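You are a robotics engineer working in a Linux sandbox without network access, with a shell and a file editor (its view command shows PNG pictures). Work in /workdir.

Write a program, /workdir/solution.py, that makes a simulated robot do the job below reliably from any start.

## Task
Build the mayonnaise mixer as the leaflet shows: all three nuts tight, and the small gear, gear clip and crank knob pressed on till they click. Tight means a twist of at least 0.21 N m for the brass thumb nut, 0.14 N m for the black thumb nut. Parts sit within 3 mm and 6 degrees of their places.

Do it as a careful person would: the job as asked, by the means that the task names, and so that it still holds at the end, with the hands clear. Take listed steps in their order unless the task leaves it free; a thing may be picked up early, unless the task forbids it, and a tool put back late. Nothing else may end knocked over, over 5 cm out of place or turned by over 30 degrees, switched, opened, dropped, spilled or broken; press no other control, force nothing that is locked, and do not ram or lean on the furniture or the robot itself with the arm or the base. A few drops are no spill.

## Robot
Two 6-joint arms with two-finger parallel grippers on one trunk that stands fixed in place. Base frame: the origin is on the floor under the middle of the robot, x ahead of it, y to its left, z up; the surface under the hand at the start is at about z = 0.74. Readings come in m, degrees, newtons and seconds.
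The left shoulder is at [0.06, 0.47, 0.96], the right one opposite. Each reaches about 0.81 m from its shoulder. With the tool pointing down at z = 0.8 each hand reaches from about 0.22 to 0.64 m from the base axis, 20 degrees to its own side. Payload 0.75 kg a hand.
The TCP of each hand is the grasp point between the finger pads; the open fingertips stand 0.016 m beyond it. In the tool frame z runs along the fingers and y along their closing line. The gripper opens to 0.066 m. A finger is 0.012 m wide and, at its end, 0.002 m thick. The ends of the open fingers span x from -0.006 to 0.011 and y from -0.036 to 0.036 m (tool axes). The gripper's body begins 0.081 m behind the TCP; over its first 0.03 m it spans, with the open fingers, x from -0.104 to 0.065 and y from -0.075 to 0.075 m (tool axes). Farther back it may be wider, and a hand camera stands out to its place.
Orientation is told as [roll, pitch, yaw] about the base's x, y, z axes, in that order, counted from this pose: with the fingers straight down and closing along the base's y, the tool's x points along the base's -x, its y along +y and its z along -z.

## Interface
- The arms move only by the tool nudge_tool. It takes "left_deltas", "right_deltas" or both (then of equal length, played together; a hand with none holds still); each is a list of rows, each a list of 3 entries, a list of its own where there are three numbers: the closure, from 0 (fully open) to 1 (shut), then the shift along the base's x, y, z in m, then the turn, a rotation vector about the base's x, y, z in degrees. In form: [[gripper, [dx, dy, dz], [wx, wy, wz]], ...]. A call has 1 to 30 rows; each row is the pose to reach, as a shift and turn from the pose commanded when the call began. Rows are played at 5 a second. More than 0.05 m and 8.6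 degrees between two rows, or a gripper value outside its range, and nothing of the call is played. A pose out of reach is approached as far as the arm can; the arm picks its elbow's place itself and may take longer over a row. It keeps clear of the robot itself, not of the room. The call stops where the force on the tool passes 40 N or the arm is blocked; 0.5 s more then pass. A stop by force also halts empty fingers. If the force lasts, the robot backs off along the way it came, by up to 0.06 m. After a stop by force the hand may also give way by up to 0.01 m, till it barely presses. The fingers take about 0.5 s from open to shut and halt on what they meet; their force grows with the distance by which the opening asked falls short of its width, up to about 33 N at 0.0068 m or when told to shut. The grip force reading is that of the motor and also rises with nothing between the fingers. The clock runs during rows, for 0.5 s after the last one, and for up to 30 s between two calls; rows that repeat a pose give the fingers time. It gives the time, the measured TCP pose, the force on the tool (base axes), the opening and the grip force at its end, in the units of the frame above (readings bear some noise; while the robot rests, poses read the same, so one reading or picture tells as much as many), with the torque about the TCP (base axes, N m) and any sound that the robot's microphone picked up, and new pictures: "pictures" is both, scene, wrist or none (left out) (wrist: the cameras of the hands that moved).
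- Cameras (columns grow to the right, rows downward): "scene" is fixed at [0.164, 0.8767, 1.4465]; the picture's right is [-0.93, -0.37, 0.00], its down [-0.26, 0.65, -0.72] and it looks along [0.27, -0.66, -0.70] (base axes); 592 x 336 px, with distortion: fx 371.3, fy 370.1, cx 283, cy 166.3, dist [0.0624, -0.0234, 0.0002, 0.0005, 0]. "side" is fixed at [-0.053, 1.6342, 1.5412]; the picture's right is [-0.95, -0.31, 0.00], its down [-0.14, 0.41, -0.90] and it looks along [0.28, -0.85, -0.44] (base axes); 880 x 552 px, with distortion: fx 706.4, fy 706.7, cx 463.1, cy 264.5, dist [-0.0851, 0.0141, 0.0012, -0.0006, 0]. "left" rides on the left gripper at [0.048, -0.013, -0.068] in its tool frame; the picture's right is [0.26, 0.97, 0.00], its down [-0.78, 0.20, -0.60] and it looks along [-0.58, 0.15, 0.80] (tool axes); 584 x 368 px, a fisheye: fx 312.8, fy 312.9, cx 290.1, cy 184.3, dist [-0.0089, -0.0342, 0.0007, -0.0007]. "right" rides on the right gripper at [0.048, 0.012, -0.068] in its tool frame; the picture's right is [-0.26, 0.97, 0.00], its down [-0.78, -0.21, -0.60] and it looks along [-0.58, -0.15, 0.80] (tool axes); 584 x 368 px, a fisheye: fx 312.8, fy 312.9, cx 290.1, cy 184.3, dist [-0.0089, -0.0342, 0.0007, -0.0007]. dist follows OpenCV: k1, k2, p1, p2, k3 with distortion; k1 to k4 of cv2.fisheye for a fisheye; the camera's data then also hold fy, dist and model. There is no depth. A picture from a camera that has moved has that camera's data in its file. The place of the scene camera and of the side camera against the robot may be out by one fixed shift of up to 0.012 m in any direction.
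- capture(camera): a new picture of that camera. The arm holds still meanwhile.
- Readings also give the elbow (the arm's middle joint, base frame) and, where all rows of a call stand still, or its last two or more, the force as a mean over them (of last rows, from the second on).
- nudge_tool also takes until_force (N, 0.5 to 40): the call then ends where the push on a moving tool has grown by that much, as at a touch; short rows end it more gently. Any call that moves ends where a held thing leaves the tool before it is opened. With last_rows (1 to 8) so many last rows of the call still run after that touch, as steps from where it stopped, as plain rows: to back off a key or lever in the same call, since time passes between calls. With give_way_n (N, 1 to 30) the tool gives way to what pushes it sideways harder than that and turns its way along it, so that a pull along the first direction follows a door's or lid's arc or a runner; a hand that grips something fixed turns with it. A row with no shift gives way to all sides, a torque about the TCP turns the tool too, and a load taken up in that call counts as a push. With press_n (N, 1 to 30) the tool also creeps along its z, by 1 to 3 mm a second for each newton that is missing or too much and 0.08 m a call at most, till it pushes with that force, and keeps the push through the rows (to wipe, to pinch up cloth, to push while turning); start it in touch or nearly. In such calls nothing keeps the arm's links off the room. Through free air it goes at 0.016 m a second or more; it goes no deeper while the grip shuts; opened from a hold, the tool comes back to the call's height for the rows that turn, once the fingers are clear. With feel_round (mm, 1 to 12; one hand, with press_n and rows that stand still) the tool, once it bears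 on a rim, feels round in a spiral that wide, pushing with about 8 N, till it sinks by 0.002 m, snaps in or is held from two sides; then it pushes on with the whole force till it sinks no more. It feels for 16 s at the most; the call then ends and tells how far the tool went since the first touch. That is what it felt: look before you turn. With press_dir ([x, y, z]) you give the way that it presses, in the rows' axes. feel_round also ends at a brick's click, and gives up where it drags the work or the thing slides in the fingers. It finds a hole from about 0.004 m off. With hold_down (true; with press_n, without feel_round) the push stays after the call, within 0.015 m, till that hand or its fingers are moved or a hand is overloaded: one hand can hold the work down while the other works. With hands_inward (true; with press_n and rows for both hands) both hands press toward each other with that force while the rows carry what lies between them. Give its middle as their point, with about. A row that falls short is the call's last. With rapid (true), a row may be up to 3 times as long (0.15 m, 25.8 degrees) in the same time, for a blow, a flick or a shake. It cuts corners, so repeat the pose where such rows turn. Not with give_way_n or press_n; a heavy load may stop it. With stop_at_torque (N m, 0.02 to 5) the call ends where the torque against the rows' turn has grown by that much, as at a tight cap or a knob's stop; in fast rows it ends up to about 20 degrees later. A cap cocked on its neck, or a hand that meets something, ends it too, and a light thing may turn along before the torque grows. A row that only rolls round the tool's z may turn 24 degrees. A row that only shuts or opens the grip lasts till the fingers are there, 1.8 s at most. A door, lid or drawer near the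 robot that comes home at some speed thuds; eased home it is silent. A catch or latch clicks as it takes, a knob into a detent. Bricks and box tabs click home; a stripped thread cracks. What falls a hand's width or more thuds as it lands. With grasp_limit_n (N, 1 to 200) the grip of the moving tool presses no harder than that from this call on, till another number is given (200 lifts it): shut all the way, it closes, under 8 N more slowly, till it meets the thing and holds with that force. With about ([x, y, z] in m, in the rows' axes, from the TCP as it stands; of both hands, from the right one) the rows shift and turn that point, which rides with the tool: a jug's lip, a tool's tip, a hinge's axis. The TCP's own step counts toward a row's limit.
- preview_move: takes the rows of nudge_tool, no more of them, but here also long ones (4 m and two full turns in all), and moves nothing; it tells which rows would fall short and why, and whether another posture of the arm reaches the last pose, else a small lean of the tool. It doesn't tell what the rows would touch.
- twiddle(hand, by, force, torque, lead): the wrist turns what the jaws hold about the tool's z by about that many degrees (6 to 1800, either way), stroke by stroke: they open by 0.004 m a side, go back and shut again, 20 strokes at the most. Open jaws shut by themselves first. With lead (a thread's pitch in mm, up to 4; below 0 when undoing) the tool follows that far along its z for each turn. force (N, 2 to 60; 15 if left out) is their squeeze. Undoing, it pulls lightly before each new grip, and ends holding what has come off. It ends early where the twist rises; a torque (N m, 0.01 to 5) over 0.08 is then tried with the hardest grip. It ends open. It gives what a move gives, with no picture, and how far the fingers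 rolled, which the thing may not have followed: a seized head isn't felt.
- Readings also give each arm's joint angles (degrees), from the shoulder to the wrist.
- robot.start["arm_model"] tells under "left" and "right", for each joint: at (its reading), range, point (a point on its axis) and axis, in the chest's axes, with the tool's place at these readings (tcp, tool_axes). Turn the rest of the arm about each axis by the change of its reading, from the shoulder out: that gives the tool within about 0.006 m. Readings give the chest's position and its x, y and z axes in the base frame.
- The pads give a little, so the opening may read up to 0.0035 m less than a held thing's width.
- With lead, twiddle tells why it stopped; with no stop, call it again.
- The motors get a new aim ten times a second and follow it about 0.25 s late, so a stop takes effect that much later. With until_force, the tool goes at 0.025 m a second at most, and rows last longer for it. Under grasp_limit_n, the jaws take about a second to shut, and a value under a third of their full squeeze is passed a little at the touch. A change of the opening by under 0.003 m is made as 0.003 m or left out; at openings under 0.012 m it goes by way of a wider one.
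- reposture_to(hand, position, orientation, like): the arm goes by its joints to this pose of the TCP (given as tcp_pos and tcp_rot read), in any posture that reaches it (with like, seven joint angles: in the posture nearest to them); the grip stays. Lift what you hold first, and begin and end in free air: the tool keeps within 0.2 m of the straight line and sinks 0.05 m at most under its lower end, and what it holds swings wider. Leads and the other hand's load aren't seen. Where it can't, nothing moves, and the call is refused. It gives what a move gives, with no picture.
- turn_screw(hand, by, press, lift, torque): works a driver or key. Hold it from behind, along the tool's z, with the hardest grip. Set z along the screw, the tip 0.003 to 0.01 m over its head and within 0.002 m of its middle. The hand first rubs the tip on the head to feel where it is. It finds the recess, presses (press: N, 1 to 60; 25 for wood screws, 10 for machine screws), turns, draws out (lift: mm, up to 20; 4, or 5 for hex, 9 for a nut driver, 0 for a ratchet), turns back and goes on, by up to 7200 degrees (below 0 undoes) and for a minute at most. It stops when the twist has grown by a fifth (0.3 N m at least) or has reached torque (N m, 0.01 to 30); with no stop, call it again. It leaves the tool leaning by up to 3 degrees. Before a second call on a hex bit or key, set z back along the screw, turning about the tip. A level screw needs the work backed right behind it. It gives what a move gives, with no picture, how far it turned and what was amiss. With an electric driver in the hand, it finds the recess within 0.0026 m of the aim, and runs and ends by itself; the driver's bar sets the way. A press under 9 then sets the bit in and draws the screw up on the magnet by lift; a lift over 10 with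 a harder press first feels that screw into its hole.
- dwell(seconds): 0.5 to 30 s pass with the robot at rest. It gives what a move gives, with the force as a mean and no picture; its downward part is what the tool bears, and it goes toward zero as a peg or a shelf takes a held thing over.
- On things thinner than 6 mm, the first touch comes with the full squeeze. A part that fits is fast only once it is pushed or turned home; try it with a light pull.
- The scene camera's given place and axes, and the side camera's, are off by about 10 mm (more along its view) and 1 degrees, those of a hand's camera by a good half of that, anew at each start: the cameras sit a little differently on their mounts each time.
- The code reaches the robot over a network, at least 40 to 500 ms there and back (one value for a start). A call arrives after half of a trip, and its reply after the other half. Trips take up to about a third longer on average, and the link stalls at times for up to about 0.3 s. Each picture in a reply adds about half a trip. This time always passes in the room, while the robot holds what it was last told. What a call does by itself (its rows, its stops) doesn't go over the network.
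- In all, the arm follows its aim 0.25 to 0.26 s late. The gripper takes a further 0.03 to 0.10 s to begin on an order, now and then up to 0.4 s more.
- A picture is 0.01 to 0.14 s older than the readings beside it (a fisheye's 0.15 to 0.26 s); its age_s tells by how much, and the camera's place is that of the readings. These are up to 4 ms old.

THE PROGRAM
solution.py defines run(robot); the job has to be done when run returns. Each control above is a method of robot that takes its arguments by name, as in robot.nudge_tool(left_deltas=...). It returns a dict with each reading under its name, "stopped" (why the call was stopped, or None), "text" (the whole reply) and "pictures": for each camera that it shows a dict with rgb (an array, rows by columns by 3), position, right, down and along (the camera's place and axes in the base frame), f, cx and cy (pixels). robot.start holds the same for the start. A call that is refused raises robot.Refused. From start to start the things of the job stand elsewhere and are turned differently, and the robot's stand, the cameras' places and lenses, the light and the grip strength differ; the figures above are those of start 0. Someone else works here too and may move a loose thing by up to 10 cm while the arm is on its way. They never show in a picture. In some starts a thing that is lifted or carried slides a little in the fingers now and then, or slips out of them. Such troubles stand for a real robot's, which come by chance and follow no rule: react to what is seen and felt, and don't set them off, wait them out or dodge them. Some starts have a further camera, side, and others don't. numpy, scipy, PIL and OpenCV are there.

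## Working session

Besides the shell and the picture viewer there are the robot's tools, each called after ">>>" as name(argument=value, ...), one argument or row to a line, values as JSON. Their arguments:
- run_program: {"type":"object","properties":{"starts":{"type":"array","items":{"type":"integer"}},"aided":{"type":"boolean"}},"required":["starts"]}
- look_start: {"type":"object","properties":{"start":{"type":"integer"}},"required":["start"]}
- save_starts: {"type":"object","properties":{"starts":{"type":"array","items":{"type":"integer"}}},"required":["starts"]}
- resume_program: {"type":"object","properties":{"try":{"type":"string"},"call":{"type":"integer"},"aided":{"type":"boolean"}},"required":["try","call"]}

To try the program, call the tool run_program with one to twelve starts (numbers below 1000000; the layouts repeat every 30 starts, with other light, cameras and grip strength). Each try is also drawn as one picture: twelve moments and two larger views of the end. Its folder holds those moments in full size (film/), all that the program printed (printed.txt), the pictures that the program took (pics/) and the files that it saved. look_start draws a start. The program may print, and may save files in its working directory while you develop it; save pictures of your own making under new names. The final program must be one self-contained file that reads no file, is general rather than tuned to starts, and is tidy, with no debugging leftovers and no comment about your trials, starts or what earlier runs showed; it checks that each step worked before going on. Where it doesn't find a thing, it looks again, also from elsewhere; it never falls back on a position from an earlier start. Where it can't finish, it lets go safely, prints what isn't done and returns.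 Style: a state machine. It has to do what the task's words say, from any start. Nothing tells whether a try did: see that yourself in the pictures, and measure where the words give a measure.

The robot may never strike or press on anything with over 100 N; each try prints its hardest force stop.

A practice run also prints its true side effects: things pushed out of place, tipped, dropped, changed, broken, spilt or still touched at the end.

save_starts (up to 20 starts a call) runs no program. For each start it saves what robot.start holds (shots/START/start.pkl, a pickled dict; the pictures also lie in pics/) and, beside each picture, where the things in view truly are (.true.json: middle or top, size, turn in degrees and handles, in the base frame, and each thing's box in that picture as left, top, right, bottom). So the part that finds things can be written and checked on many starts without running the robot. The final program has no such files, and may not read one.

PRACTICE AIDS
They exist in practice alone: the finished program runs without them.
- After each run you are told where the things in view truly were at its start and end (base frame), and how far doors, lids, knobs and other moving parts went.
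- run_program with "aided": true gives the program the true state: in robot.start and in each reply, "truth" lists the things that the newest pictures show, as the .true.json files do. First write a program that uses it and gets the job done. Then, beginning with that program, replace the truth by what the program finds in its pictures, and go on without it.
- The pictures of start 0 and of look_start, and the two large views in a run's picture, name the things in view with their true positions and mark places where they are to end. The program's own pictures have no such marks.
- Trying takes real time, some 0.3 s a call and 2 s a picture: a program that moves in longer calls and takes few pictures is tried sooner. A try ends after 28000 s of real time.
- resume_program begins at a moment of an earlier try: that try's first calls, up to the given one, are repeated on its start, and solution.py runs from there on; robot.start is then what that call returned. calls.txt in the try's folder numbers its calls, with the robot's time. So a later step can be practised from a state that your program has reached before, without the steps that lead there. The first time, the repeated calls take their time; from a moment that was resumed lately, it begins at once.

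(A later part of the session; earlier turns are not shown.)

```bash
cd /workdir && cat src/60_calibration.py src/65_finding.py src/70_handling.py
```

```text
# ----------------------------------------------------------------------------
# Finding the mixer, and measuring the arms against it.
# ----------------------------------------------------------------------------
TABLE_HEIGHT = 740.0
SIGHTING_NOISE = np.diag(np.square([0.3, 0.3, 0.3, 0.06, 0.06, 0.06]))


def teal_middle(view, height):
    """The middle of the largest teal patch, taken to lie at that height."""
    r, g, b = np.moveaxis(view.smooth, 2, 0)
    teal = (g > 1.35 * r + 8) & (b > 1.25 * r + 6) & (b < 1.25 * g) & (g < 1.45 * b)
    count, labels, stats, _ = cv2.connectedComponentsWithStats(cv2.morphologyEx(teal.astype(np.uint8), cv2.MORPH_OPEN, np.ones((3, 3))))
    if count < 2 or stats[1:, 4].max() < 150:
        return None
    largest = view.at_height(np.argwhere(labels == 1 + stats[1:, 4].argmax())[:, ::-1], height)
    points = view.at_height(np.argwhere(labels > 0)[:, ::-1], height)
    points = points[np.linalg.norm(points - np.median(largest, 0), axis=1) < 190]
    return np.percentile(points, (4, 96), axis=0).mean(0)


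def find_mixer(robot):
    """The mixer's origin in the robot's frame, roughly."""
    for camera in ('scene', 'side', 'left', 'right'):
        if camera in robot.start['pictures']:
            view = View(robot.start['pictures'][camera])
            middle = teal_middle(view, TABLE_HEIGHT - TABLE_TOP + BASE_TOP)
            if middle is not None:
                guess = pose(middle - (20, 0, BASE_TOP))
                found = slide_shape(view, FIXTURE, guess, 35)[1]
                return view.at_height(view.project(found[:3, 3]), guess[2, 3])
    raise Trouble('the mixer base is nowhere to be seen')


def measure_fingers(hand, view, wide):
    """The camera's mount as the fingers' edges show it, and the score of the fit."""
    placed, blockers = view.pose, view.blockers
    view.pose, view.blockers = hand.told_mount, []
    shape, known = blockers[0][0], hand.told_mount @ inv(hand.mount)
    starts = [known] + (list(shift(*grid((-7, 0, 7), (-7, 0, 7)))) if wide else [])
    fit = max((fit_shape([view], shape, np.eye(4), [5, 5, 5, 0.5, 0.5, 0.5], 14 if wide else 5, start=T) for T in starts),
              key=lambda f: f.score)
    view.pose, view.blockers = placed, blockers
    return fit.score, twist(inv(fit.pose) @ hand.told_mount, hand.told_mount)


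def sight_mixer(hand, view, shape, others=(), wide=False):
    """Fits the fixed shape to the picture and tells the hand where its camera was. False if it isn't seen."""
    eye, tool = view.pose[:3, 3], hand.tool
    doubt = [30, 30, 30, 8, 8, 8] if wide else [3, 3, 3, 1, 1, 1]
    fit = fit_shape([view], shape, np.eye(4), doubt, 10 if wide else 4, others, pivot=eye)
    if wide and fit.score < 0.55:
        matches = [slide_shape(view, shape, turn(roll * tool[:3, 2] + pitch * tool[:3, 1], tool[:3, 3]), 75)
                   for roll, pitch in zip(*grid(range(-12, 13, 3), (-4, 0, 4)))]
        fits = [fit_shape([view], shape, T, doubt, 10, pivot=eye) for _, T in sorted(matches, key=lambda m: -m[0])[:4]]
        fit = max(fits + [fit], key=lambda f: f.score)
    note('sight', fit.score, fit.count, twist(inv(fit.pose) @ view.pose, view.pose))
    if fit.score < 0.4 or fit.count < 80:
        return False
    hand.sightings.append((hand.reading, inv(fit.pose) @ view.pose, 4 * fit.spread + SIGHTING_NOISE))
    hand.learn()
    view.pose = inv(fit.pose) @ view.pose
    return True


def calibrate(hand, obstacles):
    """Looks at the base from postures that tell most about the arm's errors."""
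    q = np.vstack([lookouts(hand, (10, 30 * SIDE[hand.name], 40), distance, obstacles, 38)[0] for distance in (230, 300, 380)])
    q = q[clearance(shift(z=-35) @ hand.tool_at(q), moving_points(hand), obstacles) > 34]
    q = q[::1 + len(q) // 400]
    slopes = np.array([np.column_stack([np.eye(6, 3), jacobian(a, hand.mount[:3, 3]), np.kron(np.eye(2), hand.tool_at(a)[:3, :3])]) for a in q])
    news = np.swapaxes(slopes, 1, 2) @ np.linalg.inv(2 * SIGHTING_NOISE) @ slopes
    known, fingers = np.diag(hand.doubt ** -2.0), []
    for _ in range(18):
        gain = np.linalg.slogdet(known + news)[1]
        choice = np.argmax(gain - 0.45 * effort(hand, q))
        view = look_from(hand, q[choice], obstacles)
        fingers.append(measure_fingers(hand, view, wide=sum(score > 0.7 for score, _ in fingers) < 2))
        best = max(score for score, _ in fingers)
        if best > 0.55:
            hand.expected[9:] = np.median([error for score, error in fingers if score > best - 0.15], 0)
            hand.doubt[9:] = (0.4, 0.4, 0.4, 0.3, 0.3, 0.3)
            hand.learn()
        view = hand.view(hand.reply['pictures'][hand.name])
        if sight_mixer(hand, view, FIXTURE, wide=True):
            known = known + news[choice]
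        note(hand.name, 'calibration', len(hand.sightings), fingers[-1][0], hand.errors)
        q, news = np.delete(q, choice, 0), np.delete(news, choice, 0)
        if len(hand.sightings) >= 10:
            return
    raise Trouble(f'the {hand.name} camera did not find the base often enough')


def park(hand, obstacles):
    travel(hand, np.array([-15.0 * SIDE[hand.name], -35, 105, 0, 95, 0]), obstacles)


# ----------------------------------------------------------------------------
# Finding the parts.
# ----------------------------------------------------------------------------
def attitudes(part, tilts):
    """The turns that the part may rest in, so close together that its outline moves by a few millimetres."""
    size = norm(np.ptp(part.shape.skin, axis=0)) / 2.4
    phases = np.arange(0, part.period, min(part.period / 3, 200 / size)) if part.period else [0]
    return [spin(2, way) @ spin(1, tilt) @ spin(2, phase) for tilt in tilts for phase in phases
            for way in np.linspace(0, 360, max(1, int(np.sin(np.radians(tilt)) * size * 1.4)), endpoint=False)]


def grounds(at):
    """The heights of the surfaces that a part may rest on about there."""
    out = max(-170 - at[0], at[0] - 130, abs(at[1]) - 400)
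    return [z for z, near in ((0.0, out < 10), (TABLE_TOP, out > -15)) if near]


def refit(views, part, guess, others, off=2.0, tilt=3.0, reach=6.0):
    doubt = [off, off, off, tilt, tilt, tilt if part.period else 0.1]
    return fit_shape(views, part.shape, guess, doubt, reach, others, pivot=part.middle)


def search_pose(views, part, at, radius, tilts, others):
    """The best fit of a part that rests with its middle within the radius of a spot."""
    coarse = [view.reduced(min(1.0, 1.2 * norm(view.pose[:3, 3] - at) / view.focal[0])) for view in views]
    others = in_the_way(views, part.shape, pose(at), others)
    steps = np.arange(-radius, radius + 0.1, 1.0)
    spots = np.column_stack([*grid(at[0] + steps, at[1] + steps), np.zeros(len(steps) ** 2)])
    matches = []
    for R in attitudes(part, tilts):
        lying = R @ pose(-part.middle)
        for ground in grounds(at):
            spots[:, 2] = ground - apply(lying, part.shape.skin)[:, 2].min()
            middle, total, weight = spots[len(spots) // 2], 0.0, 0.05
            for view in coarse:
                slides = view.project(spots) - view.project(middle)
                reach = int(np.abs(slides).max()) + 1
                match, share = match_map(view, part.shape, pose(middle) @ lying, reach, others)
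                columns, rows = np.round(slides + reach).astype(int).T
                total, weight = total + share * match[rows, columns], weight + share
            matches.append((total.max() / weight, pose(spots[total.argmax()]) @ lying))
    matches.sort(key=lambda match: -match[0])
    return max((refit(views, part, T, others, 3.0, 8.0, 8.0) for _, T in matches[:6]), key=lambda fit: fit.score)


# ----------------------------------------------------------------------------
# What a hand does with a part.
# ----------------------------------------------------------------------------
def work_fingers(hand, width, **options):
    hand.set_opening(width)
    return hand.nudge([np.zeros(6)], **options)


def go_straight(hand, T, step=12.0, **options):
    reply = hand.straight_to(T, step, **options)
    if reply['stopped'] or hand.fell_short:
        raise Trouble(f'the {hand.name} hand did not get through ({reply["stopped"] or "out of reach"})')
    return reply


def squared(held, grip):
    """The pose of a part in the tool frame once the pads have centred it and set it square."""
    touch = apply(held, grip.touch)
    closing = held[:3, :3] @ grip.pose[:3, 1]
    return shift(y=-touch[1]) @ swing(closing, Y, touch) @ held


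def measure_load(hand, view, part, grip, slack=1.0):
    """Fits the held part to the picture."""
    view, held = copy(view), hand.load[1]
    view.pose, view.blockers = hand.mount, view.blockers[:1]
    doubt = np.array([1.0, 0.3, 1.0, 1.0, 3.0, 1.5]) * slack
    return fit_shape([view], part.shape, held, doubt, min(8 * slack, 24), pivot=grip.touch, axes=held[:3, :3].T)


def height_over(hand, goal):
    """How far the held part is above its goal."""
    return float((hand.tool @ hand.load[1])[2, 3] - goal[2, 3])


def tool_for(hand, goal, above=0.0):
    return shift(z=above) @ goal @ inv(hand.load[1])


def bear_down(hand, goal, force, circle=0.0, **options):
    """Pushes the held part straight down from the height where it is. It goes round its goal in a widening
    spiral meanwhile if a radius is given."""
    tip = hand.load[1][:3, 3]
    miss = (goal[:3, 3] - apply(hand.tool, tip)) * (1, 1, 0)
    turns = np.linspace(0, 3, 22) if circle else np.zeros(1)
    spiral = circle * np.sqrt(turns / 3)[:, None] * spin(2, 360 * turns)[:, :3, 0]
    path = hand.joints + hand.wrist_step(tip, miss + np.vstack([[np.zeros(3)] * 2, spiral, [np.zeros(3)]]))
    hand.side[1] = 1
    ramp = np.minimum(np.arange(1, len(path) + 1) / 3, 1)[:, None]
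    return hand.follow(path, push=ramp * hand.bearing(force, tip), touching=True, **options)


def slide_on(hand, goal, depth):
    """Lowers the held part onto its peg or into its hole. False if it stays on the rim."""
    tip = hand.load[1][:3, 3]
    hand.steer(tool_for(hand, goal, depth + 3.5), tip)
    hand.settle(tool_for(hand, goal, depth + 3), tip)
    note('aimed', twist(hand.tool @ hand.load[1], goal))
    hand.steer(tool_for(hand, goal, max(depth - 4.5, -0.5)), tip, 2.0, touching=True)
    for circle in (0, 2, 3.5, 5, None):
        note('entering', circle, height_over(hand, goal) - depth, twist(hand.tool @ hand.load[1], goal)[:2])
        if height_over(hand, goal) < max(depth - 3.3, 1.3):
            return True
        if circle is not None:
            bear_down(hand, goal, 4.5, circle)
    return False


def push_home(hand, goal):
    """Takes a part that has entered its place down to its seat. False if it stops short."""
    tip = hand.load[1][:3, 3]
    if height_over(hand, goal) > 3:
        along = shift(z=-height_over(hand, goal)) @ hand.tool
        hand.steer(blend(along, tool_for(hand, goal), 0.3), tip, 3.0, touching=True)
    for force, circle in ((3, 0), (6, 1.5), (9, 2.5), (None, None)):
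        note('seating', force, twist(hand.tool @ hand.load[1], goal))
        if height_over(hand, goal) < 1.0:
            return True
        if force:
            bear_down(hand, goal, force, circle)
    return height_over(hand, goal) < 2.0


def ease(hand):
    """Takes the push off."""
    hand.follow([hand.joints], touching=True)


def longest_stroke(hand, centre, G, opening, obstacles):
    """The widest clockwise sweep about the z axis of a pose that the arm can make with the tool at G in it:
    where it begins, and how many degrees it has."""
    ways = -np.arange(0, 360, 5)
    tools = centre @ spin(2, ways) @ G
    q = hand.joints_for(tools)
    ok = (hand.margin(q) > 2) & (q[:, 2] > 38) & (q[:, 4] > 22)
    ok[ok] = clearance(tools[ok], gripper_points(opening), obstacles, 14.0) > 1.5
    goes_on = np.tile(ok & np.roll(ok, -1) & (np.abs(np.roll(q, -1, 0) - q).max(1) < 16), 2)
    lengths = [np.argmin(goes_on[k:]) for k in range(len(ways))]
    return ways[np.argmax(lengths)], 5 * max(lengths)


def sweep(hand, centre, G, begin, end, sink=0.0, pace=7.8, **options):
    """Turns the tool about the z axis of a pose, from one way to another, while it sinks."""
    shares = np.linspace(0, 1, 2 + int(abs(end - begin) / pace))[1:]
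    return hand.follow(hand.joints_for(shift(z=-sink * shares) @ centre @ spin(2, begin + (end - begin) * shares) @ G), **options)
```

```bash
cd /workdir && cat src/80_assembly.py dev/aid.py dev/m1.py dev/harness.py dev/build.py
```

```text
# ----------------------------------------------------------------------------
# The job, as a state machine: each state is a method that gives the next one.
# ----------------------------------------------------------------------------
PITCH, THREAD = 1.25, 7.5
TWISTS = {'brass nut': (22, 0.25), 'black nut': (18, 0.18)}


@dataclass(eq=False)
class Thing:
    """One of the kit's parts, and its step in the leaflet."""
    part: Part
    parent: object    # the thing that it sits on; None for the base
    seat: np.ndarray    # its pose on that thing
    depth: float    # how far it slides on or in
    joint: str = 'rest'
    pose: np.ndarray = None
    done: bool = False

    @property
    def place(self):
        return self.seat if self.parent is None else self.parent.pose @ self.seat


def leaflet():
    """The things in the order of the leaflet's steps."""
    def thing(name, parent, at, depth, joint='rest'):
        things.append(Thing(PARTS[name], parent, pose(at), depth, joint))
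        return things[-1]
    things = []
    jar = thing('jar', None, (0, 0, BASE_TOP), 5)
    thing('beater', jar, (0, 0, 5), 20.5)
    thing('collar', jar, (0, 0, 68), 7)
    deck = thing('deck', None, (0, 0, POST_TOP), 23)
    for at in POSTS[:2]:
        thing('brass nut', None, (*at, POST_TOP + 10), 11.1, 'screw')
    thing('small gear', deck, (0, 0, 10.5), 15.5, 'press')
    thing('middle gear', deck, (33.1, 0, 10), 18)
    thing('clip', deck, (33.1, 0, 20), 8, 'press')
    crank = thing('large gear', deck, (93.8, 0, 10), 32)
    thing('black nut', deck, (93.8, 0, 32), 10, 'screw')
    thing('knob', crank, (*CRANK_PIN, 10), 11.6, 'press')
    cups = [thing(name, deck, (-28, y, -1.3), 11.1) for name, y in (('oil dripper', 24), ('lemon dripper', -24))]
    for cup in cups:
        thing('needle', cup, (0, 0, 7), 47)
    return things


class Assembly:
    def __init__(self, robot):
        self.robot = robot
        self.things = leaflet()
        self.thing = self.move = self.hand = None

    def run(self, state):
        while state:
            note('STATE', state.__name__, self.thing and self.thing.part.name)
            checkpoint((self, state.__name__), state.__name__)
            state = state()

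    def shapes(self, *but):
        return [(thing.part.shape, thing.pose) for thing in self.things if thing.pose is not None and thing not in but]

    def obstacles(self, *but):
        return self.furniture + self.shapes(*but)

    def hiders(self, *but):
        return [(shape, np.eye(4)) for shape in (BASE, *STANDS)] + self.shapes(*but)

    def use(self, hand):
        """Makes room for that hand."""
        if self.hand not in (None, hand):
            park(self.hand, self.obstacles())
        self.hand = hand

    def get_ready(self):
        origin = find_mixer(self.robot)
        self.hands = [Hand(self.robot, name, origin) for name in SIDE]
        self.furniture = furniture(-origin) + [(Shape().box(-230, 180, -620, 620, 0, 110), np.eye(4))]
        self.hand = self.hands[1]
        for hand in self.hands:
            self.use(hand)
            calibrate(hand, self.obstacles())
        self.furniture = furniture(np.mean([hand.errors[:3] - hand.shoulder for hand in self.hands], 0))
        return self.survey

    def choose_part(self):
        self.thing = next((thing for thing in self.things if not thing.done), None)
        return self.look_at_part if self.thing else self.finish

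    def close_views(self, at, size, count):
        """Pictures of a spot from several sides."""
        for hand in sorted(self.hands, key=lambda hand: norm(hand.errors[:2] - at[:2]) - 120 * (hand is self.hand)):
            for distance in (125, 170, 230):
                q, sides = lookouts(hand, at, distance + 0.6 * size, self.obstacles())
                hidden = np.array([hidden_in_line(at, side, self.hiders(self.thing)) for side in sides])
                if len(q) < 20:
                    continue
                self.use(hand)
                views, cost = [], 4 * np.abs(sides[:, 2] - 0.85) + 4 * hidden
                for _ in range(count):
                    choice = np.argmin(cost + 0.3 * effort(hand, q))
                    views.append(look_from(hand, q[choice], self.obstacles()))
                    cost += 3 * np.maximum(0, 1 - angle(sides, sides[choice]) / 45)
                return views
        raise Trouble('no hand can look there')

    def look_at_part(self):
        thing, part = self.thing, self.thing.part
        at = self.spot(thing)
        self.views = self.close_views(at, norm(np.ptp(part.shape.skin, axis=0)) / 1.4, 2)
        fit = self.find(thing, self.views)
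        note('found', fit.score, fit.count, apply(fit.pose, part.middle) - self.spot(thing), angle(fit.pose[:3, 2], Z))
        thing.pose = fit.pose
        return self.plan_grip

    def plan_grip(self):
        thing, part = self.thing, self.thing.part
        place = thing.place
        self.move = plan_move(self.hands, part, thing.pose, place @ part.spins, (30, thing.depth + 15),
                              self.obstacles(), self.obstacles(thing) + [(part.shape, place)])
        if not self.move:
            raise Trouble(f'there is no way to take the {part.name}')
        note('plan', self.move.hand.name, self.move.cost, 'lean', angle(self.move.grip.pose[:3, 2], -Z), self.move.grip.touch, self.move.grip.opening)
        return self.take_part

    def take_part(self):
        thing, part, hand, grip = self.thing, self.thing.part, self.move.hand, self.move.grip
        self.use(hand)
        hand.set_opening(grip.opening)
        tool = thing.pose @ self.move.spin @ grip.pose
        view = look_from(hand, hand.joints_for(tool @ shift(z=-STANDOFF)), self.obstacles())
        fit = refit([view], part, thing.pose, self.hiders(thing), 1.5, 1.5)
        note('last look', fit.score, fit.count, twist(fit.pose @ pose(grip.touch), thing.pose @ pose(grip.touch)))
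        if fit.score < 0.3:
            return self.look_at_part
        thing.pose = fit.pose @ self.move.spin
        tool = thing.pose @ grip.pose
        go_straight(hand, tool @ shift(z=-20))
        hand.settle(tool @ shift(z=-20), (0, 0, 10), 1.2, 2)
        go_straight(hand, tool, 6)
        hand.settle(tool, (0, 0, 10), 1.5, 2)
        note('at grip', twist(np.eye(4), inv(hand.tool) @ tool))
        work_fingers(hand, 0)
        note('gripped', hand.opening, grip.width, twist(np.eye(4), inv(hand.tool) @ tool), hand.reply[hand.name + '_grasp_force'])
        hand.load = part.shape, squared(inv(hand.tool) @ thing.pose, grip)
        thing.pose = None
        view = hand.view(go_straight(hand, shift(z=32) @ hand.tool, 8, rest=2, pictures='wrist')['pictures'][hand.name])
        fit = measure_load(hand, view, part, grip, 2)
        note('in hand', fit.score, fit.count, hand.opening, twist(fit.pose @ pose(grip.touch), hand.load[1] @ pose(grip.touch)))
        hand.load = part.shape, fit.pose
        return self.carry_part

    def carry_part(self):
        thing, part, hand, grip = self.thing, self.thing.part, self.hand, self.move.grip
        goals = thing.place @ part.spins
        cost = access(hand, goals @ inv(hand.load[1]), grip.opening, thing.depth + 15, self.obstacles())
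        goal = goals[cost.argmin()] if np.isfinite(cost.min()) else self.move.goal
        over = tool_for(hand, goal, thing.depth + 12)
        travel(hand, hand.joints_for(shift(z=(45 if part.name == 'collar' else 12)) @ over), self.obstacles())
        view = hand.view(go_straight(hand, over, 8, rest=2, pictures='wrist')['pictures'][hand.name])
        fit = measure_load(hand, view, part, grip)
        note('in hand', fit.score, fit.count, hand.opening, twist(fit.pose @ pose(grip.touch), hand.load[1] @ pose(grip.touch)))
        hand.load = part.shape, fit.pose
        view = hand.view(hand.reply['pictures'][hand.name])
        shape, T = (thing.parent.part.shape, thing.parent.pose) if thing.parent else (BASE, np.eye(4))
        fit = fit_shape([view], shape, T, [1, 1, 1, 0.3, 0.3, 0.3], 6, [pair for pair in self.hiders() if pair[0] is not shape], pivot=apply(inv(T), goal[:3, 3]))
        note('parent', fit.score, fit.count, twist(fit.pose @ inv(T) @ goal, goal))
        self.goal = fit.pose @ inv(T) @ goal
        return self.fit_part

    def fit_part(self):
        thing, hand, goal = self.thing, self.hand, self.goal
        if not slide_on(hand, goal, thing.depth):
            raise Trouble(f'the {thing.part.name} does not go on')
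        return {'rest': self.seat_part, 'press': self.press_part, 'screw': self.start_nut}[thing.joint]

    def seat_part(self):
        thing, hand, goal = self.thing, self.hand, self.goal
        home = push_home(hand, goal)
        note('home', home, hand.view() and self.truth_of(thing))
        ease(hand)
        return self.let_go

    def press_part(self):
        thing, hand, goal = self.thing, self.hand, self.goal
        for force in (4, 8, 12, 16, 20):
            reply = bear_down(hand, goal, force, rest=3)
            note('press', force, twist(hand.tool @ hand.load[1], goal), reply[hand.name + '_contact_force'], brief(reply), hand.view() and self.truth_of(thing))
        ease(hand)
        return self.let_go

    def start_nut(self):
        thing, hand, goal = self.thing, self.hand, self.goal
        centre = shift(z=height_over(hand, goal)) @ goal
        G = inv(hand.load[1])
        begin, length = longest_stroke(hand, centre, G, self.move.grip.width, self.obstacles(thing))
        self.turned = float(np.clip(length - begin % 360, 0, 180))
        note('first stroke', begin, length, self.turned, height_over(hand, goal))
        if self.turned:
            sweep(hand, centre, G, 0, -self.turned, PITCH * self.turned / 360, touching=True, push=hand.bearing(2, hand.load[1][:3, 3]))
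        thing.pose = shift(z=THREAD - PITCH * self.turned / 360) @ goal
        ease(hand)
        work_fingers(hand, self.move.grip.opening)
        hand.load = None
        go_straight(hand, hand.tool @ shift(z=-STANDOFF))
        return self.turn_nut

    def turn_nut(self):
        thing, part = self.thing, self.thing.part
        obstacles = self.obstacles(thing)
        hand, grip, (begin, length) = max(
            ((hand, grip, longest_stroke(hand, thing.pose, grip.pose, grip.opening, obstacles))
             for hand in self.hands for grip in part.grips if grip.opening > grip.width + 10),
            key=lambda way: way[2][1] - 60 * way[1].cost + 20 * (way[0] is self.hand))
        note('strokes', hand.name, angle(grip.pose[:3, 2], -Z), length)
        self.use(hand)
        hand.set_opening(grip.opening)
        centre = thing.pose
        view = look_from(hand, hand.joints_for(centre @ spin(2, begin) @ grip.pose @ shift(z=-STANDOFF)), self.obstacles())
        fit = refit([view], part, centre, self.hiders(thing), 1.0, 0.5)
        note('nut', fit.score, twist(fit.pose, centre))
        centre = pose((*fit.pose[:2, 3], centre[2, 3]), centre[:3, :3])
        go_straight(hand, centre @ spin(2, begin) @ grip.pose, 6)
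        squeeze, torque = TWISTS[part.name]
        while self.turned < 2700:
            hand.settle(centre @ spin(2, begin) @ grip.pose, (0, 0, 10), 1.2, 2)
            work_fingers(hand, 0, grasp_limit_n=squeeze)
            reply = sweep(hand, centre, grip.pose, begin, begin - length, PITCH * length / 360, touching=True, stop_at_torque=torque)
            turned = wrap(begin - length / 2 - heading((inv(centre) @ hand.tool @ inv(grip.pose))[:3, 0])) + length / 2
            self.turned += turned
            centre = shift(z=-PITCH * turned / 360) @ centre
            note('stroke', turned, self.turned, twist(hand.tool, centre @ spin(2, begin - turned) @ grip.pose)[:3], reply[hand.name + '_torque'], hand.opening, brief(reply))
            work_fingers(hand, grip.opening, grasp_limit_n=200)
            if reply['stopped'] and self.turned > 1700:
                break
            sweep(hand, centre, grip.pose, begin - turned, begin, pace=16, rapid=True)
        self.goal = thing.place
        self.move.grip = grip
        return self.let_go

    def let_go(self):
        thing, hand = self.thing, self.hand
        thing.pose = self.goal
        work_fingers(hand, self.move.grip.opening)
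        hand.load = None
        view = hand.view(go_straight(hand, hand.tool @ shift(z=-STANDOFF), 10, rest=2, pictures='wrist')['pictures'][hand.name])
        fit = refit([view], thing.part, thing.pose, self.hiders(thing), 2, 2)
        note('placed', fit.score, twist(fit.pose, self.goal), self.truth_of(thing))
        thing.pose = thing.place @ spin(2, heading(self.goal[:3, 0]) - heading(thing.place[:3, 0]))
        thing.done = True
        return self.choose_part

    def finish(self):
        park(self.hand, self.obstacles())


def hidden_in_line(at, side, others):
    return any(shape.hides(apply(inv(T), at[None]), apply(inv(T), at + 200 * side))[0] for shape, T in others)


TRUE={'jar':'mixer jar','collar':'splash collar','deck':'gear deck','brass nut':'brass thumb nut','black nut':'black thumb nut','clip':'gear clip','knob':'crank knob','needle':'drip needle'}
def _origin(self):
    if not hasattr(self,'O'):
        d=LOG.truth['gear deck'][0]['centre']; self.O=np.array([round((d[0]*1000-55)/50)*50+15,round((d[1]*1000+252)/50)*50-2,752.])
    return self.O
def _true(self,thing,near=None):
    ts=self.known.get(thing.part.name,[]); O=_origin(self)
    for t in LOG.truth.get(TRUE.get(thing.part.name,thing.part.name),[]):
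        if len(ts)>1:
            i=int(np.argmin([norm(np.subtract(t['centre'],u['centre'])) for u in ts])); ts[i]=t
        else: ts[:]=[t]
    k=[t for t in self.things if t.part is thing.part].index(thing)
    return ts[k]
def _spot(self,thing): return np.array(_true(self,thing)['centre'])*1000-self.O
def _truth_of(self,thing):
    ts=LOG.truth.get(TRUE.get(thing.part.name,thing.part.name),[])
    if not ts: return None
    t=min(ts,key=lambda t:norm(np.array(t['centre'])*1000-self.O-self.hand.tool[:3,3]))
    return 'TRUE',np.array(t['centre'])*1000-self.O,'foot',np.array(t['foot_top_z'])*1000-752,'tilt',t['tilt'],'yaw',t['yaw']
def _survey(self):
    _origin(self); self.known={}
    for n in PARTS: self.known[n]=sorted(LOG.truth[TRUE.get(n,n)],key=lambda t:-t['centre'][1])
    for th in self.things:
        if len(self.known[th.part.name])<len([t for t in self.things if t.part is th.part]):
            self.known[th.part.name]=sorted([t for t in LOG.first if t['name']==TRUE.get(th.part.name,th.part.name)],key=lambda t:-t['centre'][1])
    for th in self.things:
        t=_true(self,th); c=_spot(self,th)
        th.pose=shift(5,-250,12) if th.part.name=='deck' else pose(c)@spin(2,t['yaw'])@spin(1,t['tilt'])@pose(-th.part.middle)
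    return self.choose_part
def _find(self,thing,views):
    t=_true(self,thing); c=_spot(self,thing); part=thing.part
    if part.name=='deck': return refit(views,part,shift(5,-250,12),self.hiders(thing),3,3,8)
    if part.name=='large gear':
        return max((refit(views,part,pose(c)@spin(2,t['yaw']+a)@pose(-part.middle),self.hiders(thing),2,5,6) for a in (0,90,180,270)),key=lambda f:f.score)
    return search_pose(views,part,c,4,[t['tilt']],self.hiders(thing))
Assembly.spot=_spot; Assembly.truth_of=_truth_of; Assembly.survey=_survey; Assembly.find=_find
_survey.__name__='survey'
def begin(robot):
    LOG.first=robot.start.get('truth',[])
    if 'RESUME' in globals():
        job,state=restore(f'{RESUME[0]}/ck/{RESUME[1]}.pkl'); patch(job); return job,getattr(job,'choose_part' if state=='finish' else state)
    job=Assembly(robot); return job,job.get_ready

def patch(job):
    for h in job.hands:
        if not hasattr(h,'lead'): h.forget_command()
    for a,b in zip(job.things,leaflet()): a.seat,a.depth,a.joint=b.seat,b.depth,b.joint
    job.furniture=furniture(np.mean([hand.errors[:3] - hand.shoulder for hand in job.hands], 0))
exec(open('/workdir/dev/aid.py').read())
def main(robot):
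    job,state=begin(robot)
    job.run(state)


# ---- DEV HARNESS ----
import pickle as _pk, time as _tm, traceback as _tb, sys as _sys, types as _ty, os as _os
class Logged:
    def __init__(s,robot,n=0):
        s._r=robot; s.start=robot.start; s.Refused=robot.Refused; s.n=n; s.calls=[]; s.views=[]; s.t=robot.start.get('t',0); s.truth={}; s.seen(robot.start)
    def seen(s,rep):
        for name in {t['name'] for t in rep.get('truth',[])}: s.truth[name]=[t for t in rep['truth'] if t['name']==name]
    def __getattr__(s,name):
        def f(**kw):
            rep=getattr(s._r,name)(**kw); s.n+=1; s.t=rep.get('t',s.t); s.seen(rep)
            s.calls.append(dict(n=s.n,name=name,kw=kw,rep={k:v for k,v in rep.items() if k!='pictures'}))
            for c,p in rep.get('pictures',{}).items(): p['n']=s.n; p['cam']=c; _os.makedirs('my',exist_ok=True); cv2.imwrite(f'my/{s.n:03d}_{c}.png',p['rgb'][:,:,::-1],[cv2.IMWRITE_PNG_COMPRESSION,1])
            return rep
        return f
LOG=None; _logf=None
def note(*a):
    global _logf
    if _logf is None: _logf=open('log.txt','a')
    np.set_printoptions(precision=2,suppress=True,linewidth=200)
    print(f'[{LOG.n} {LOG.t:.0f}s cpu{_tm.process_time():.0f}]' if LOG else '',*[round(float(x),2) if isinstance(x,(float,np.floating)) else x for x in a],file=_logf,flush=True)
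def brief(r): return {k:(v[:70] if isinstance(v,str) else v) for k,v in r.items() if k not in('text','truth','pictures','t') and v is not None and not k.startswith(('left_','right_','chest','stopped in')) and 'joints allow' not in k}
_view0=Hand.view
def _view(self,picture=None):
    picture=picture or self.robot.capture(camera=self.name)['pictures'][self.name]
    v=_view0(self,picture); v.n=picture.get('n')
    LOG.views.append(dict(n=v.n,cam=self.name,pose=v.pose,mount=self.mount,opening=self.opening,reading=self.reading,tag=getattr(LOG,'__dict__').get('tag'),load=self.load and ([n for n,p in PARTS.items() if p.shape is self.load[0]][0],self.load[1]),lens={k:x for k,x in picture.items() if k!='rgb'}))
    return v
Hand.view=_view
class _P(_pk.Pickler):
    def persistent_id(s,o):
        if isinstance(o,Logged): return ('robot',)
        if isinstance(o,type) and globals().get(o.__name__) is o and o.__module__==Hand.__module__: return ('g',o.__name__)
        if 'Part' in globals() and isinstance(o,Part): return ('part',o.name)
        if isinstance(o,Shape):
            for n,p in PARTS.items():
                if p.shape is o: return ('shape',n)
            if o is BASE: return ('g','BASE')
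        if isinstance(o,dict) and 'pictures' in o: return ('reply',_pk.dumps({k:v for k,v in o.items() if k!='pictures'}))
        if isinstance(o,View): return ('none',)
class _U(_pk.Unpickler):
    def persistent_load(s,p):
        return LOG if p[0]=='robot' else globals()[p[1]] if p[0]=='g' else PARTS[p[1]] if p[0]=='part' else PARTS[p[1]].shape if p[0]=='shape' else _pk.loads(p[1]) if p[0]=='reply' else None
def checkpoint(state,label=''):
    _os.makedirs('ck',exist_ok=True)
    with open(f'ck/{LOG.n}.pkl','wb') as f: _P(f).dump(state)
    if LOG.n-getattr(checkpoint,'n',0)>60: flush(); checkpoint.n=LOG.n
def restore(path):
    with open(path,'rb') as f: return _U(f).load()
def flush():
    with open('log.pkl','wb') as f: _pk.dump(dict(calls=LOG.calls,views=LOG.views),f)
def run(robot):
    global LOG,RESUME
    if 'RESUMES' in globals() and robot.start['t']>0:
        RESUME=min(RESUMES,key=lambda r:norm(np.subtract(r[2],list(robot.start['left_tcp_pos'])+list(robot.start['right_tcp_pos']))))
    LOG=Logged(robot,globals().get('RESUME',(0,0))[1])
    try: main(LOG)
    except Exception: note(_tb.format_exc()); print(_tb.format_exc()[-700:])
    flush()
"""python3 dev/build.py [main.py] [run call] : src + harness + main -> solution.py ; no args: final build"""
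import sys,glob,re
src=''.join(open(f).read() for f in sorted(glob.glob('/workdir/src/[0-9]*.py')))
if len(sys.argv)>1:
    src+=open('/workdir/dev/harness.py').read()
    if len(sys.argv)>2:
        import pickle
        class U(pickle.Unpickler): pass
        L=[]
        for run,n in zip(sys.argv[2::2],sys.argv[3::2]):
            c=[c for c in pickle.load(open(f'/workdir/runs/{run}/log.pkl','rb'))['calls'] if c['n']<=int(n) and 'left_tcp_pos' in c['rep']][-1]['rep']
            L.append((f'/workdir/runs/{run}',int(n),list(c['left_tcp_pos'])+list(c['right_tcp_pos'])))
        src+=f"RESUMES={L}\n"
    src+=open(sys.argv[1]).read()
else:
    out=[]; 
    for l in src.split('\n'):
        if re.match(r'\s*(note|checkpoint)\(',l): continue
        out.append(l)
    src='\n'.join(out).rstrip()+'\n'
src="import os as _o\nfor _k in ('OMP_NUM_THREADS','OPENBLAS_NUM_THREADS'): _o.environ[_k]='1'\n"*(len(sys.argv)>1)+src
compile(src,'solution.py','exec'); open('/workdir/solution.py','w').write(src); print(len(src.split('\n')),'lines')
```

```bash
cd /workdir && python3 dev/build.py dev/m1.py && cat dev/lib.py && cat dev/plan_test.py
```

```text
1541 lines
import glob,pickle,json,sys,os,time
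for _f in sorted(glob.glob('/workdir/src/[0-9]*.py')): exec(compile(open(_f).read(),_f,'exec'),globals())
exec(open('/workdir/dev/harness.py').read())
def note(*a): print(*[round(float(x),2) if isinstance(x,(float,np.floating)) else x for x in a]) if VERBOSE else None
VERBOSE=True
sys.path.insert(0,'/workdir/dev')
from mont import mont
np.set_printoptions(precision=2,suppress=True,linewidth=170)
def loadlog(run): return pickle.load(open(f'/workdir/runs/{run}/log.pkl','rb'))
def getview(run,d):
    p=dict(d['lens']); fs=glob.glob(f"/workdir/runs/{run}/my/{d['n']:03d}_{d['cam']}.png"); p['rgb']=cv2.imread(fs[0])[:,:,::-1].copy()
    v=View(p); v.pose=d['pose']; v.blockers=[(finger_shape(d['opening']),inv(d['mount']))]; v.d=d; v.n=d['n']; v.run=run
    return v
def getviews(run,f=lambda d:True):
    ds={(d['n'],d['cam']):d for d in loadlog(run)['views']}
    return [getview(run,d) for d in ds.values() if f(d)]
def ortho(v,x0,x1,y0,y1,z,k=4,T=None):
    xs=np.arange(x1,x0,-1/k); ys=np.arange(y1,y0,-1/k)
    P=np.stack(np.broadcast_arrays(xs[:,None],ys[None,:],z),-1).astype(float)
    if T is not None: P=apply(T,P)
    uv=v.project(P).astype(np.float32)
    im=cv2.remap(np.ascontiguousarray(v.rgb[:,:,::-1]),uv[...,0],uv[...,1],cv2.INTER_CUBIC)
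    st=20 if x1-x0>100 else 10
    for x in np.arange(np.ceil(x0/st)*st,x1,st):
        r=int((x1-x)*k); cv2.line(im,(0,r),(12,r),(0,255,255)); cv2.putText(im,f'{x:.0f}',(14,r+4),0,0.4,(0,255,255),1)
        for y in np.arange(np.ceil(y0/st)*st,y1,st): cv2.circle(im,(int((y1-y)*k),r),1,(255,0,255),-1)
    for y in np.arange(np.ceil(y0/st)*st,y1,st):
        c=int((y1-y)*k); cv2.line(im,(c,0),(c,12),(0,255,255)); cv2.putText(im,f'{y:.0f}',(c-12,24),0,0.4,(0,255,255),1)
    return im
def draw(v,items,k=3,crop=None,others=(),rot=False,gain=1,label=None):
    im=cv2.resize(np.ascontiguousarray(v.rgb[:,:,::-1]),None,fx=k,fy=k,interpolation=cv2.INTER_CUBIC)
    if gain!=1: im=(255*(im/255.)**(1/gain)).astype(np.uint8)
    cols=[(255,0,255),(0,255,0),(0,255,255),(255,255,0),(0,0,255)]
    for j,(s,T) in enumerate(items):
        i,P,uv,n=seen_edges(v,s,T,others)
        for u in uv: cv2.circle(im,tuple(np.round(((u+.5)*k-.5)*16).astype(int)),int(0.8*16),cols[j%5],-1,cv2.LINE_AA,4)
    if crop is not None:
        (cx,cy),w,h=crop
        im=cv2.getRectSubPix(im,(int(w*k),int(h*k)),(float(int(cx*k)),float(int(cy*k))))
    im=im[::-1,::-1].copy() if rot else im
    if label is not None: cv2.putText(im,str(label),(3,14),0,0.45,(0,255,255),1)
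    return im
def virtual(v,T,half,px=300,items=(),gain=1,label=None,up=None,ticks=False):
    """pinhole re-rendering aimed at T's origin with T's z up in the picture; half = half width in mm"""
    eye=v.pose[:3,3]; c=T[:3,3]; a=unit(c-eye); up=T[:3,2] if up is None else up
    r=unit(np.cross(a,up)); d=np.cross(a,r); g=(np.arange(px)+.5)/px*2*half-half
    P=c+g[None,:,None]*r+g[:,None,None]*d; uv=v.project(P).astype(np.float32)
    im=cv2.remap(np.ascontiguousarray(v.rgb[:,:,::-1]),uv[...,0],uv[...,1],cv2.INTER_CUBIC)
    if gain!=1: im=(255*(im/255.)**(1/gain)).astype(np.uint8)
    def pix(W):
        W=W-eye; W=W*(norm(c-eye)/(W@a))[:,None]; return (np.column_stack([W@r,W@d])+half)/(2*half)*px-.5
    cols=[(255,0,255),(0,255,0),(0,255,255),(255,255,0),(0,0,255)]
    for j,(s,S) in enumerate(items):
        i,Q,_,n=seen_edges(v,s,S)
        for u in pix(apply(S,Q)): cv2.circle(im,tuple(np.round(u*16).astype(int)),int(0.7*16),cols[j%5],-1,cv2.LINE_AA,4)
    if ticks:
        zs=np.arange(-60,121,5.)
        for z,u in zip(zs,pix(c+zs[:,None]*up)):
            cv2.line(im,(0,int(u[1])),(10 if z%10==0 else 5,int(u[1])),(0,255,255))
            if z%10==0: cv2.putText(im,f'{z:.0f}',(12,int(u[1])+4),0,0.35,(0,255,255),1)
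        for x,u in zip(zs,pix(c+zs[:,None]*r)): cv2.line(im,(int(u[0]),px),(int(u[0]),px-(16 if x==0 else 10 if x%10==0 else 5)),(0,255,255))
    if label is not None: cv2.putText(im,str(label),(40,14),0,0.45,(0,255,255),1)
    return im
def show(ims,cols=3,out='/workdir/v/a.png'): mont(ims,out,1,cols,0)
def bundle(obs,poses,doubt,make,par,sig,widths=(8,5,3,2,2,2),centres=None,verbose=True):
    """obs: (view,pose index,arg,others); make(par,arg)->Shape; sig: prior sd of the free parameters"""
    free=list(sig); par=dict(par); p0=dict(par); poses=[T.copy() for T in poses]; centres=centres or [T.copy() for T in poses]
    nf=len(free); N=nf+6*len(poses); doubt=np.broadcast_to(np.array(doubt,float),(len(poses),6))
    for width in widths:
        rows=[]; cache={}
        for v,j,arg,oth in obs:
            key=repr(arg)
            if key not in cache:
                s=make(par,arg); alt=[]
                for k in free:
                    for e in (1e-3,-1e-3):
                        a=make({**par,k:par[k]+e},arg)
                        if len(a.edges)==len(s.edges): break
                    alt.append((a,e))
                cache[key]=(s,alt)
            s,alt=cache[key]; T=poses[j]
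            i,P,uv,n=seen_edges(v,s,T,oth)
            if len(i)<8: rows.append(None); continue
            eye=apply(inv(T),v.pose[:3,3])
            J=[((v.project(apply(T,a.contour(eye)[i]))-uv)*n).sum(1)/e if not np.array_equal(a.edges,s.edges) else np.zeros(len(i)) for a,e in alt]
            J+=[((v.project(apply(nudged(T,st,np.zeros(3)),P))-uv)*n).sum(1)/.01 for st in .01*np.eye(6)]
            o,c=edges_across(v,uv,n,np.ceil(width+1))
            rows.append((np.r_[np.arange(nf),nf+6*j+np.arange(6)],np.array(J).T,o,c,s.edges[i,7]*min(1,300/len(i))))
        pr=np.r_[[1/sig[k]**2 for k in free],(1/np.square(doubt+1e-3)).ravel()]
        so=np.r_[[par[k]-p0[k] for k in free],np.concatenate([np.r_[(inv(C)@T)[:3,3],turn_of(inv(C)@T)] for C,T in zip(centres,poses)])]
        x=np.zeros(N)
        for sg in np.geomspace(width/2,max(width/4.5,.45),5):
            H=np.diag(pr); b=-pr*(so+x)
            for r in rows:
                if r is None: continue
                ix,J,o,c,w=r; m=o-(J@x[ix])[:,None]; l=c*np.exp(-.5*(m/sg)**2); t=l.sum(1); tr=w/(t+.25)/sg**2
                H[np.ix_(ix,ix)]+=(J*(tr*t)[:,None]).T@J; b[ix]+=J.T@(tr*(l*m).sum(1))
            x+=np.linalg.solve(H,b)
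        for a,k in enumerate(free): par[k]+=x[a]
        poses=[nudged(T,x[nf+6*j:nf+6*j+6],np.zeros(3)) for j,T in enumerate(poses)]
    sc=np.array([0 if r is None else ((np.minimum(1.6*r[3],1)*np.exp(-.5*((r[2]-(r[1]@x[r[0]])[:,None])/.8)**2)).max(1)@r[4]/r[4].sum()) for r in rows])
    sd=np.sqrt(np.diag(np.linalg.inv(H)))
    if verbose: print(' '.join(f'{k}={par[k]:.2f}({sd[a]:.2f})' for a,k in enumerate(free))); print('scores',np.percentile(sc,[0,10,50,90]))
    return par,poses,sc
def shot(s): return pickle.load(open(f'/workdir/shots/{s}/start.pkl','rb'))
def shot_truth(s):
    return json.load(open(f'/workdir/shots/{s}/pics/000_scene.true.json'))['things']
def true_origin(s):
    for f in glob.glob(f'/workdir/shots/{s%30}/pics/*.true.json'):
        for t in json.load(open(f))['things']:
            if t['name']=='gear deck': return np.array([round((t['centre'][0]*1000-40-15)/50)*50+15,round((t['centre'][1]*1000+250+2)/50)*50-2,752.])
class FakeRobot:
    Refused=Exception
    def __init__(s,n): s.start=shot(n)
def plot(rows,names,scale,out='/workdir/v/a.png',W=1700,H=140):
    """rows: list of lists of series"""
    im=np.full((H*len(rows),W,3),255,np.uint8)
    for j,ser in enumerate(rows):
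        y0=H//2+H*j; k=H/4/np.broadcast_to(scale,len(rows))[j]; cv2.line(im,(0,y0),(W,y0),(170,170,170)); cv2.putText(im,f'{names[j]} (grid {H/4/k:g})',(2,y0-H//2+14),0,.5,(0,0,0))
        for dd in(-1,1): cv2.line(im,(0,y0+H//4*dd),(W,y0+H//4*dd),(225,225,225))
        for a,c in zip(ser,((0,0,255),(255,0,0),(0,160,0),(0,160,255))):
            P=np.column_stack([10+np.arange(len(a))*(W-20)/len(a),y0-k*np.asarray(a)]).astype(np.int32); cv2.polylines(im,[P],False,c,1,cv2.LINE_AA)
            for p in P: cv2.circle(im,tuple(map(int,p)),2,c,-1)
    cv2.imwrite(out,im)
exec(open('/workdir/dev/lib.py').read())
exec(open('/workdir/dev/aid.py').read())
for st in map(int,sys.argv[1:]):
    r=FakeRobot(st); LOG=Logged(r); O=true_origin(st)
    tr={}
    for f in glob.glob(f'/workdir/shots/{st}/pics/*.true.json'):
        for t in json.load(open(f))['things']: tr[(t['name'],tuple(t['centre']))]=t
    LOG.first=list(tr.values()); LOG.seen(dict(truth=LOG.first))
    job=Assembly(LOG); job.hands=[Hand(LOG,n,O) for n in SIDE]; job.furniture=furniture(-O)
    job.survey()
    out=[]; t0=time.time()
    for th in job.things:
        job.thing=th; VERBOSE=False
        try: job.plan_grip(); m=job.move; out.append(f'{m.hand.name[0]}{angle(m.grip.pose[:3,2],-Z):.0f}/{m.cost:.1f}'.ljust(8))
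        except Trouble:
            P=th.part; e=[min(access(h,th.place@P.spins@g.pose,g.opening,th.depth+15,job.obstacles(th)+[(P.shape,th.place)]).min() for g in P.grips)<99 for h in job.hands]
            b=[min(access(h,th.pose@P.spins@g.pose,g.opening,30,job.obstacles()).min() for g in P.grips)<99 for h in job.hands]
            out.append(('--'+''.join(c for c,x in zip('lr',b) if x)+'>'+''.join(c for c,x in zip('lr',e) if x)).ljust(8))
        th.pose=th.place
    print(str(st).ljust(2),*out,f'{time.time()-t0:.0f}s')
```

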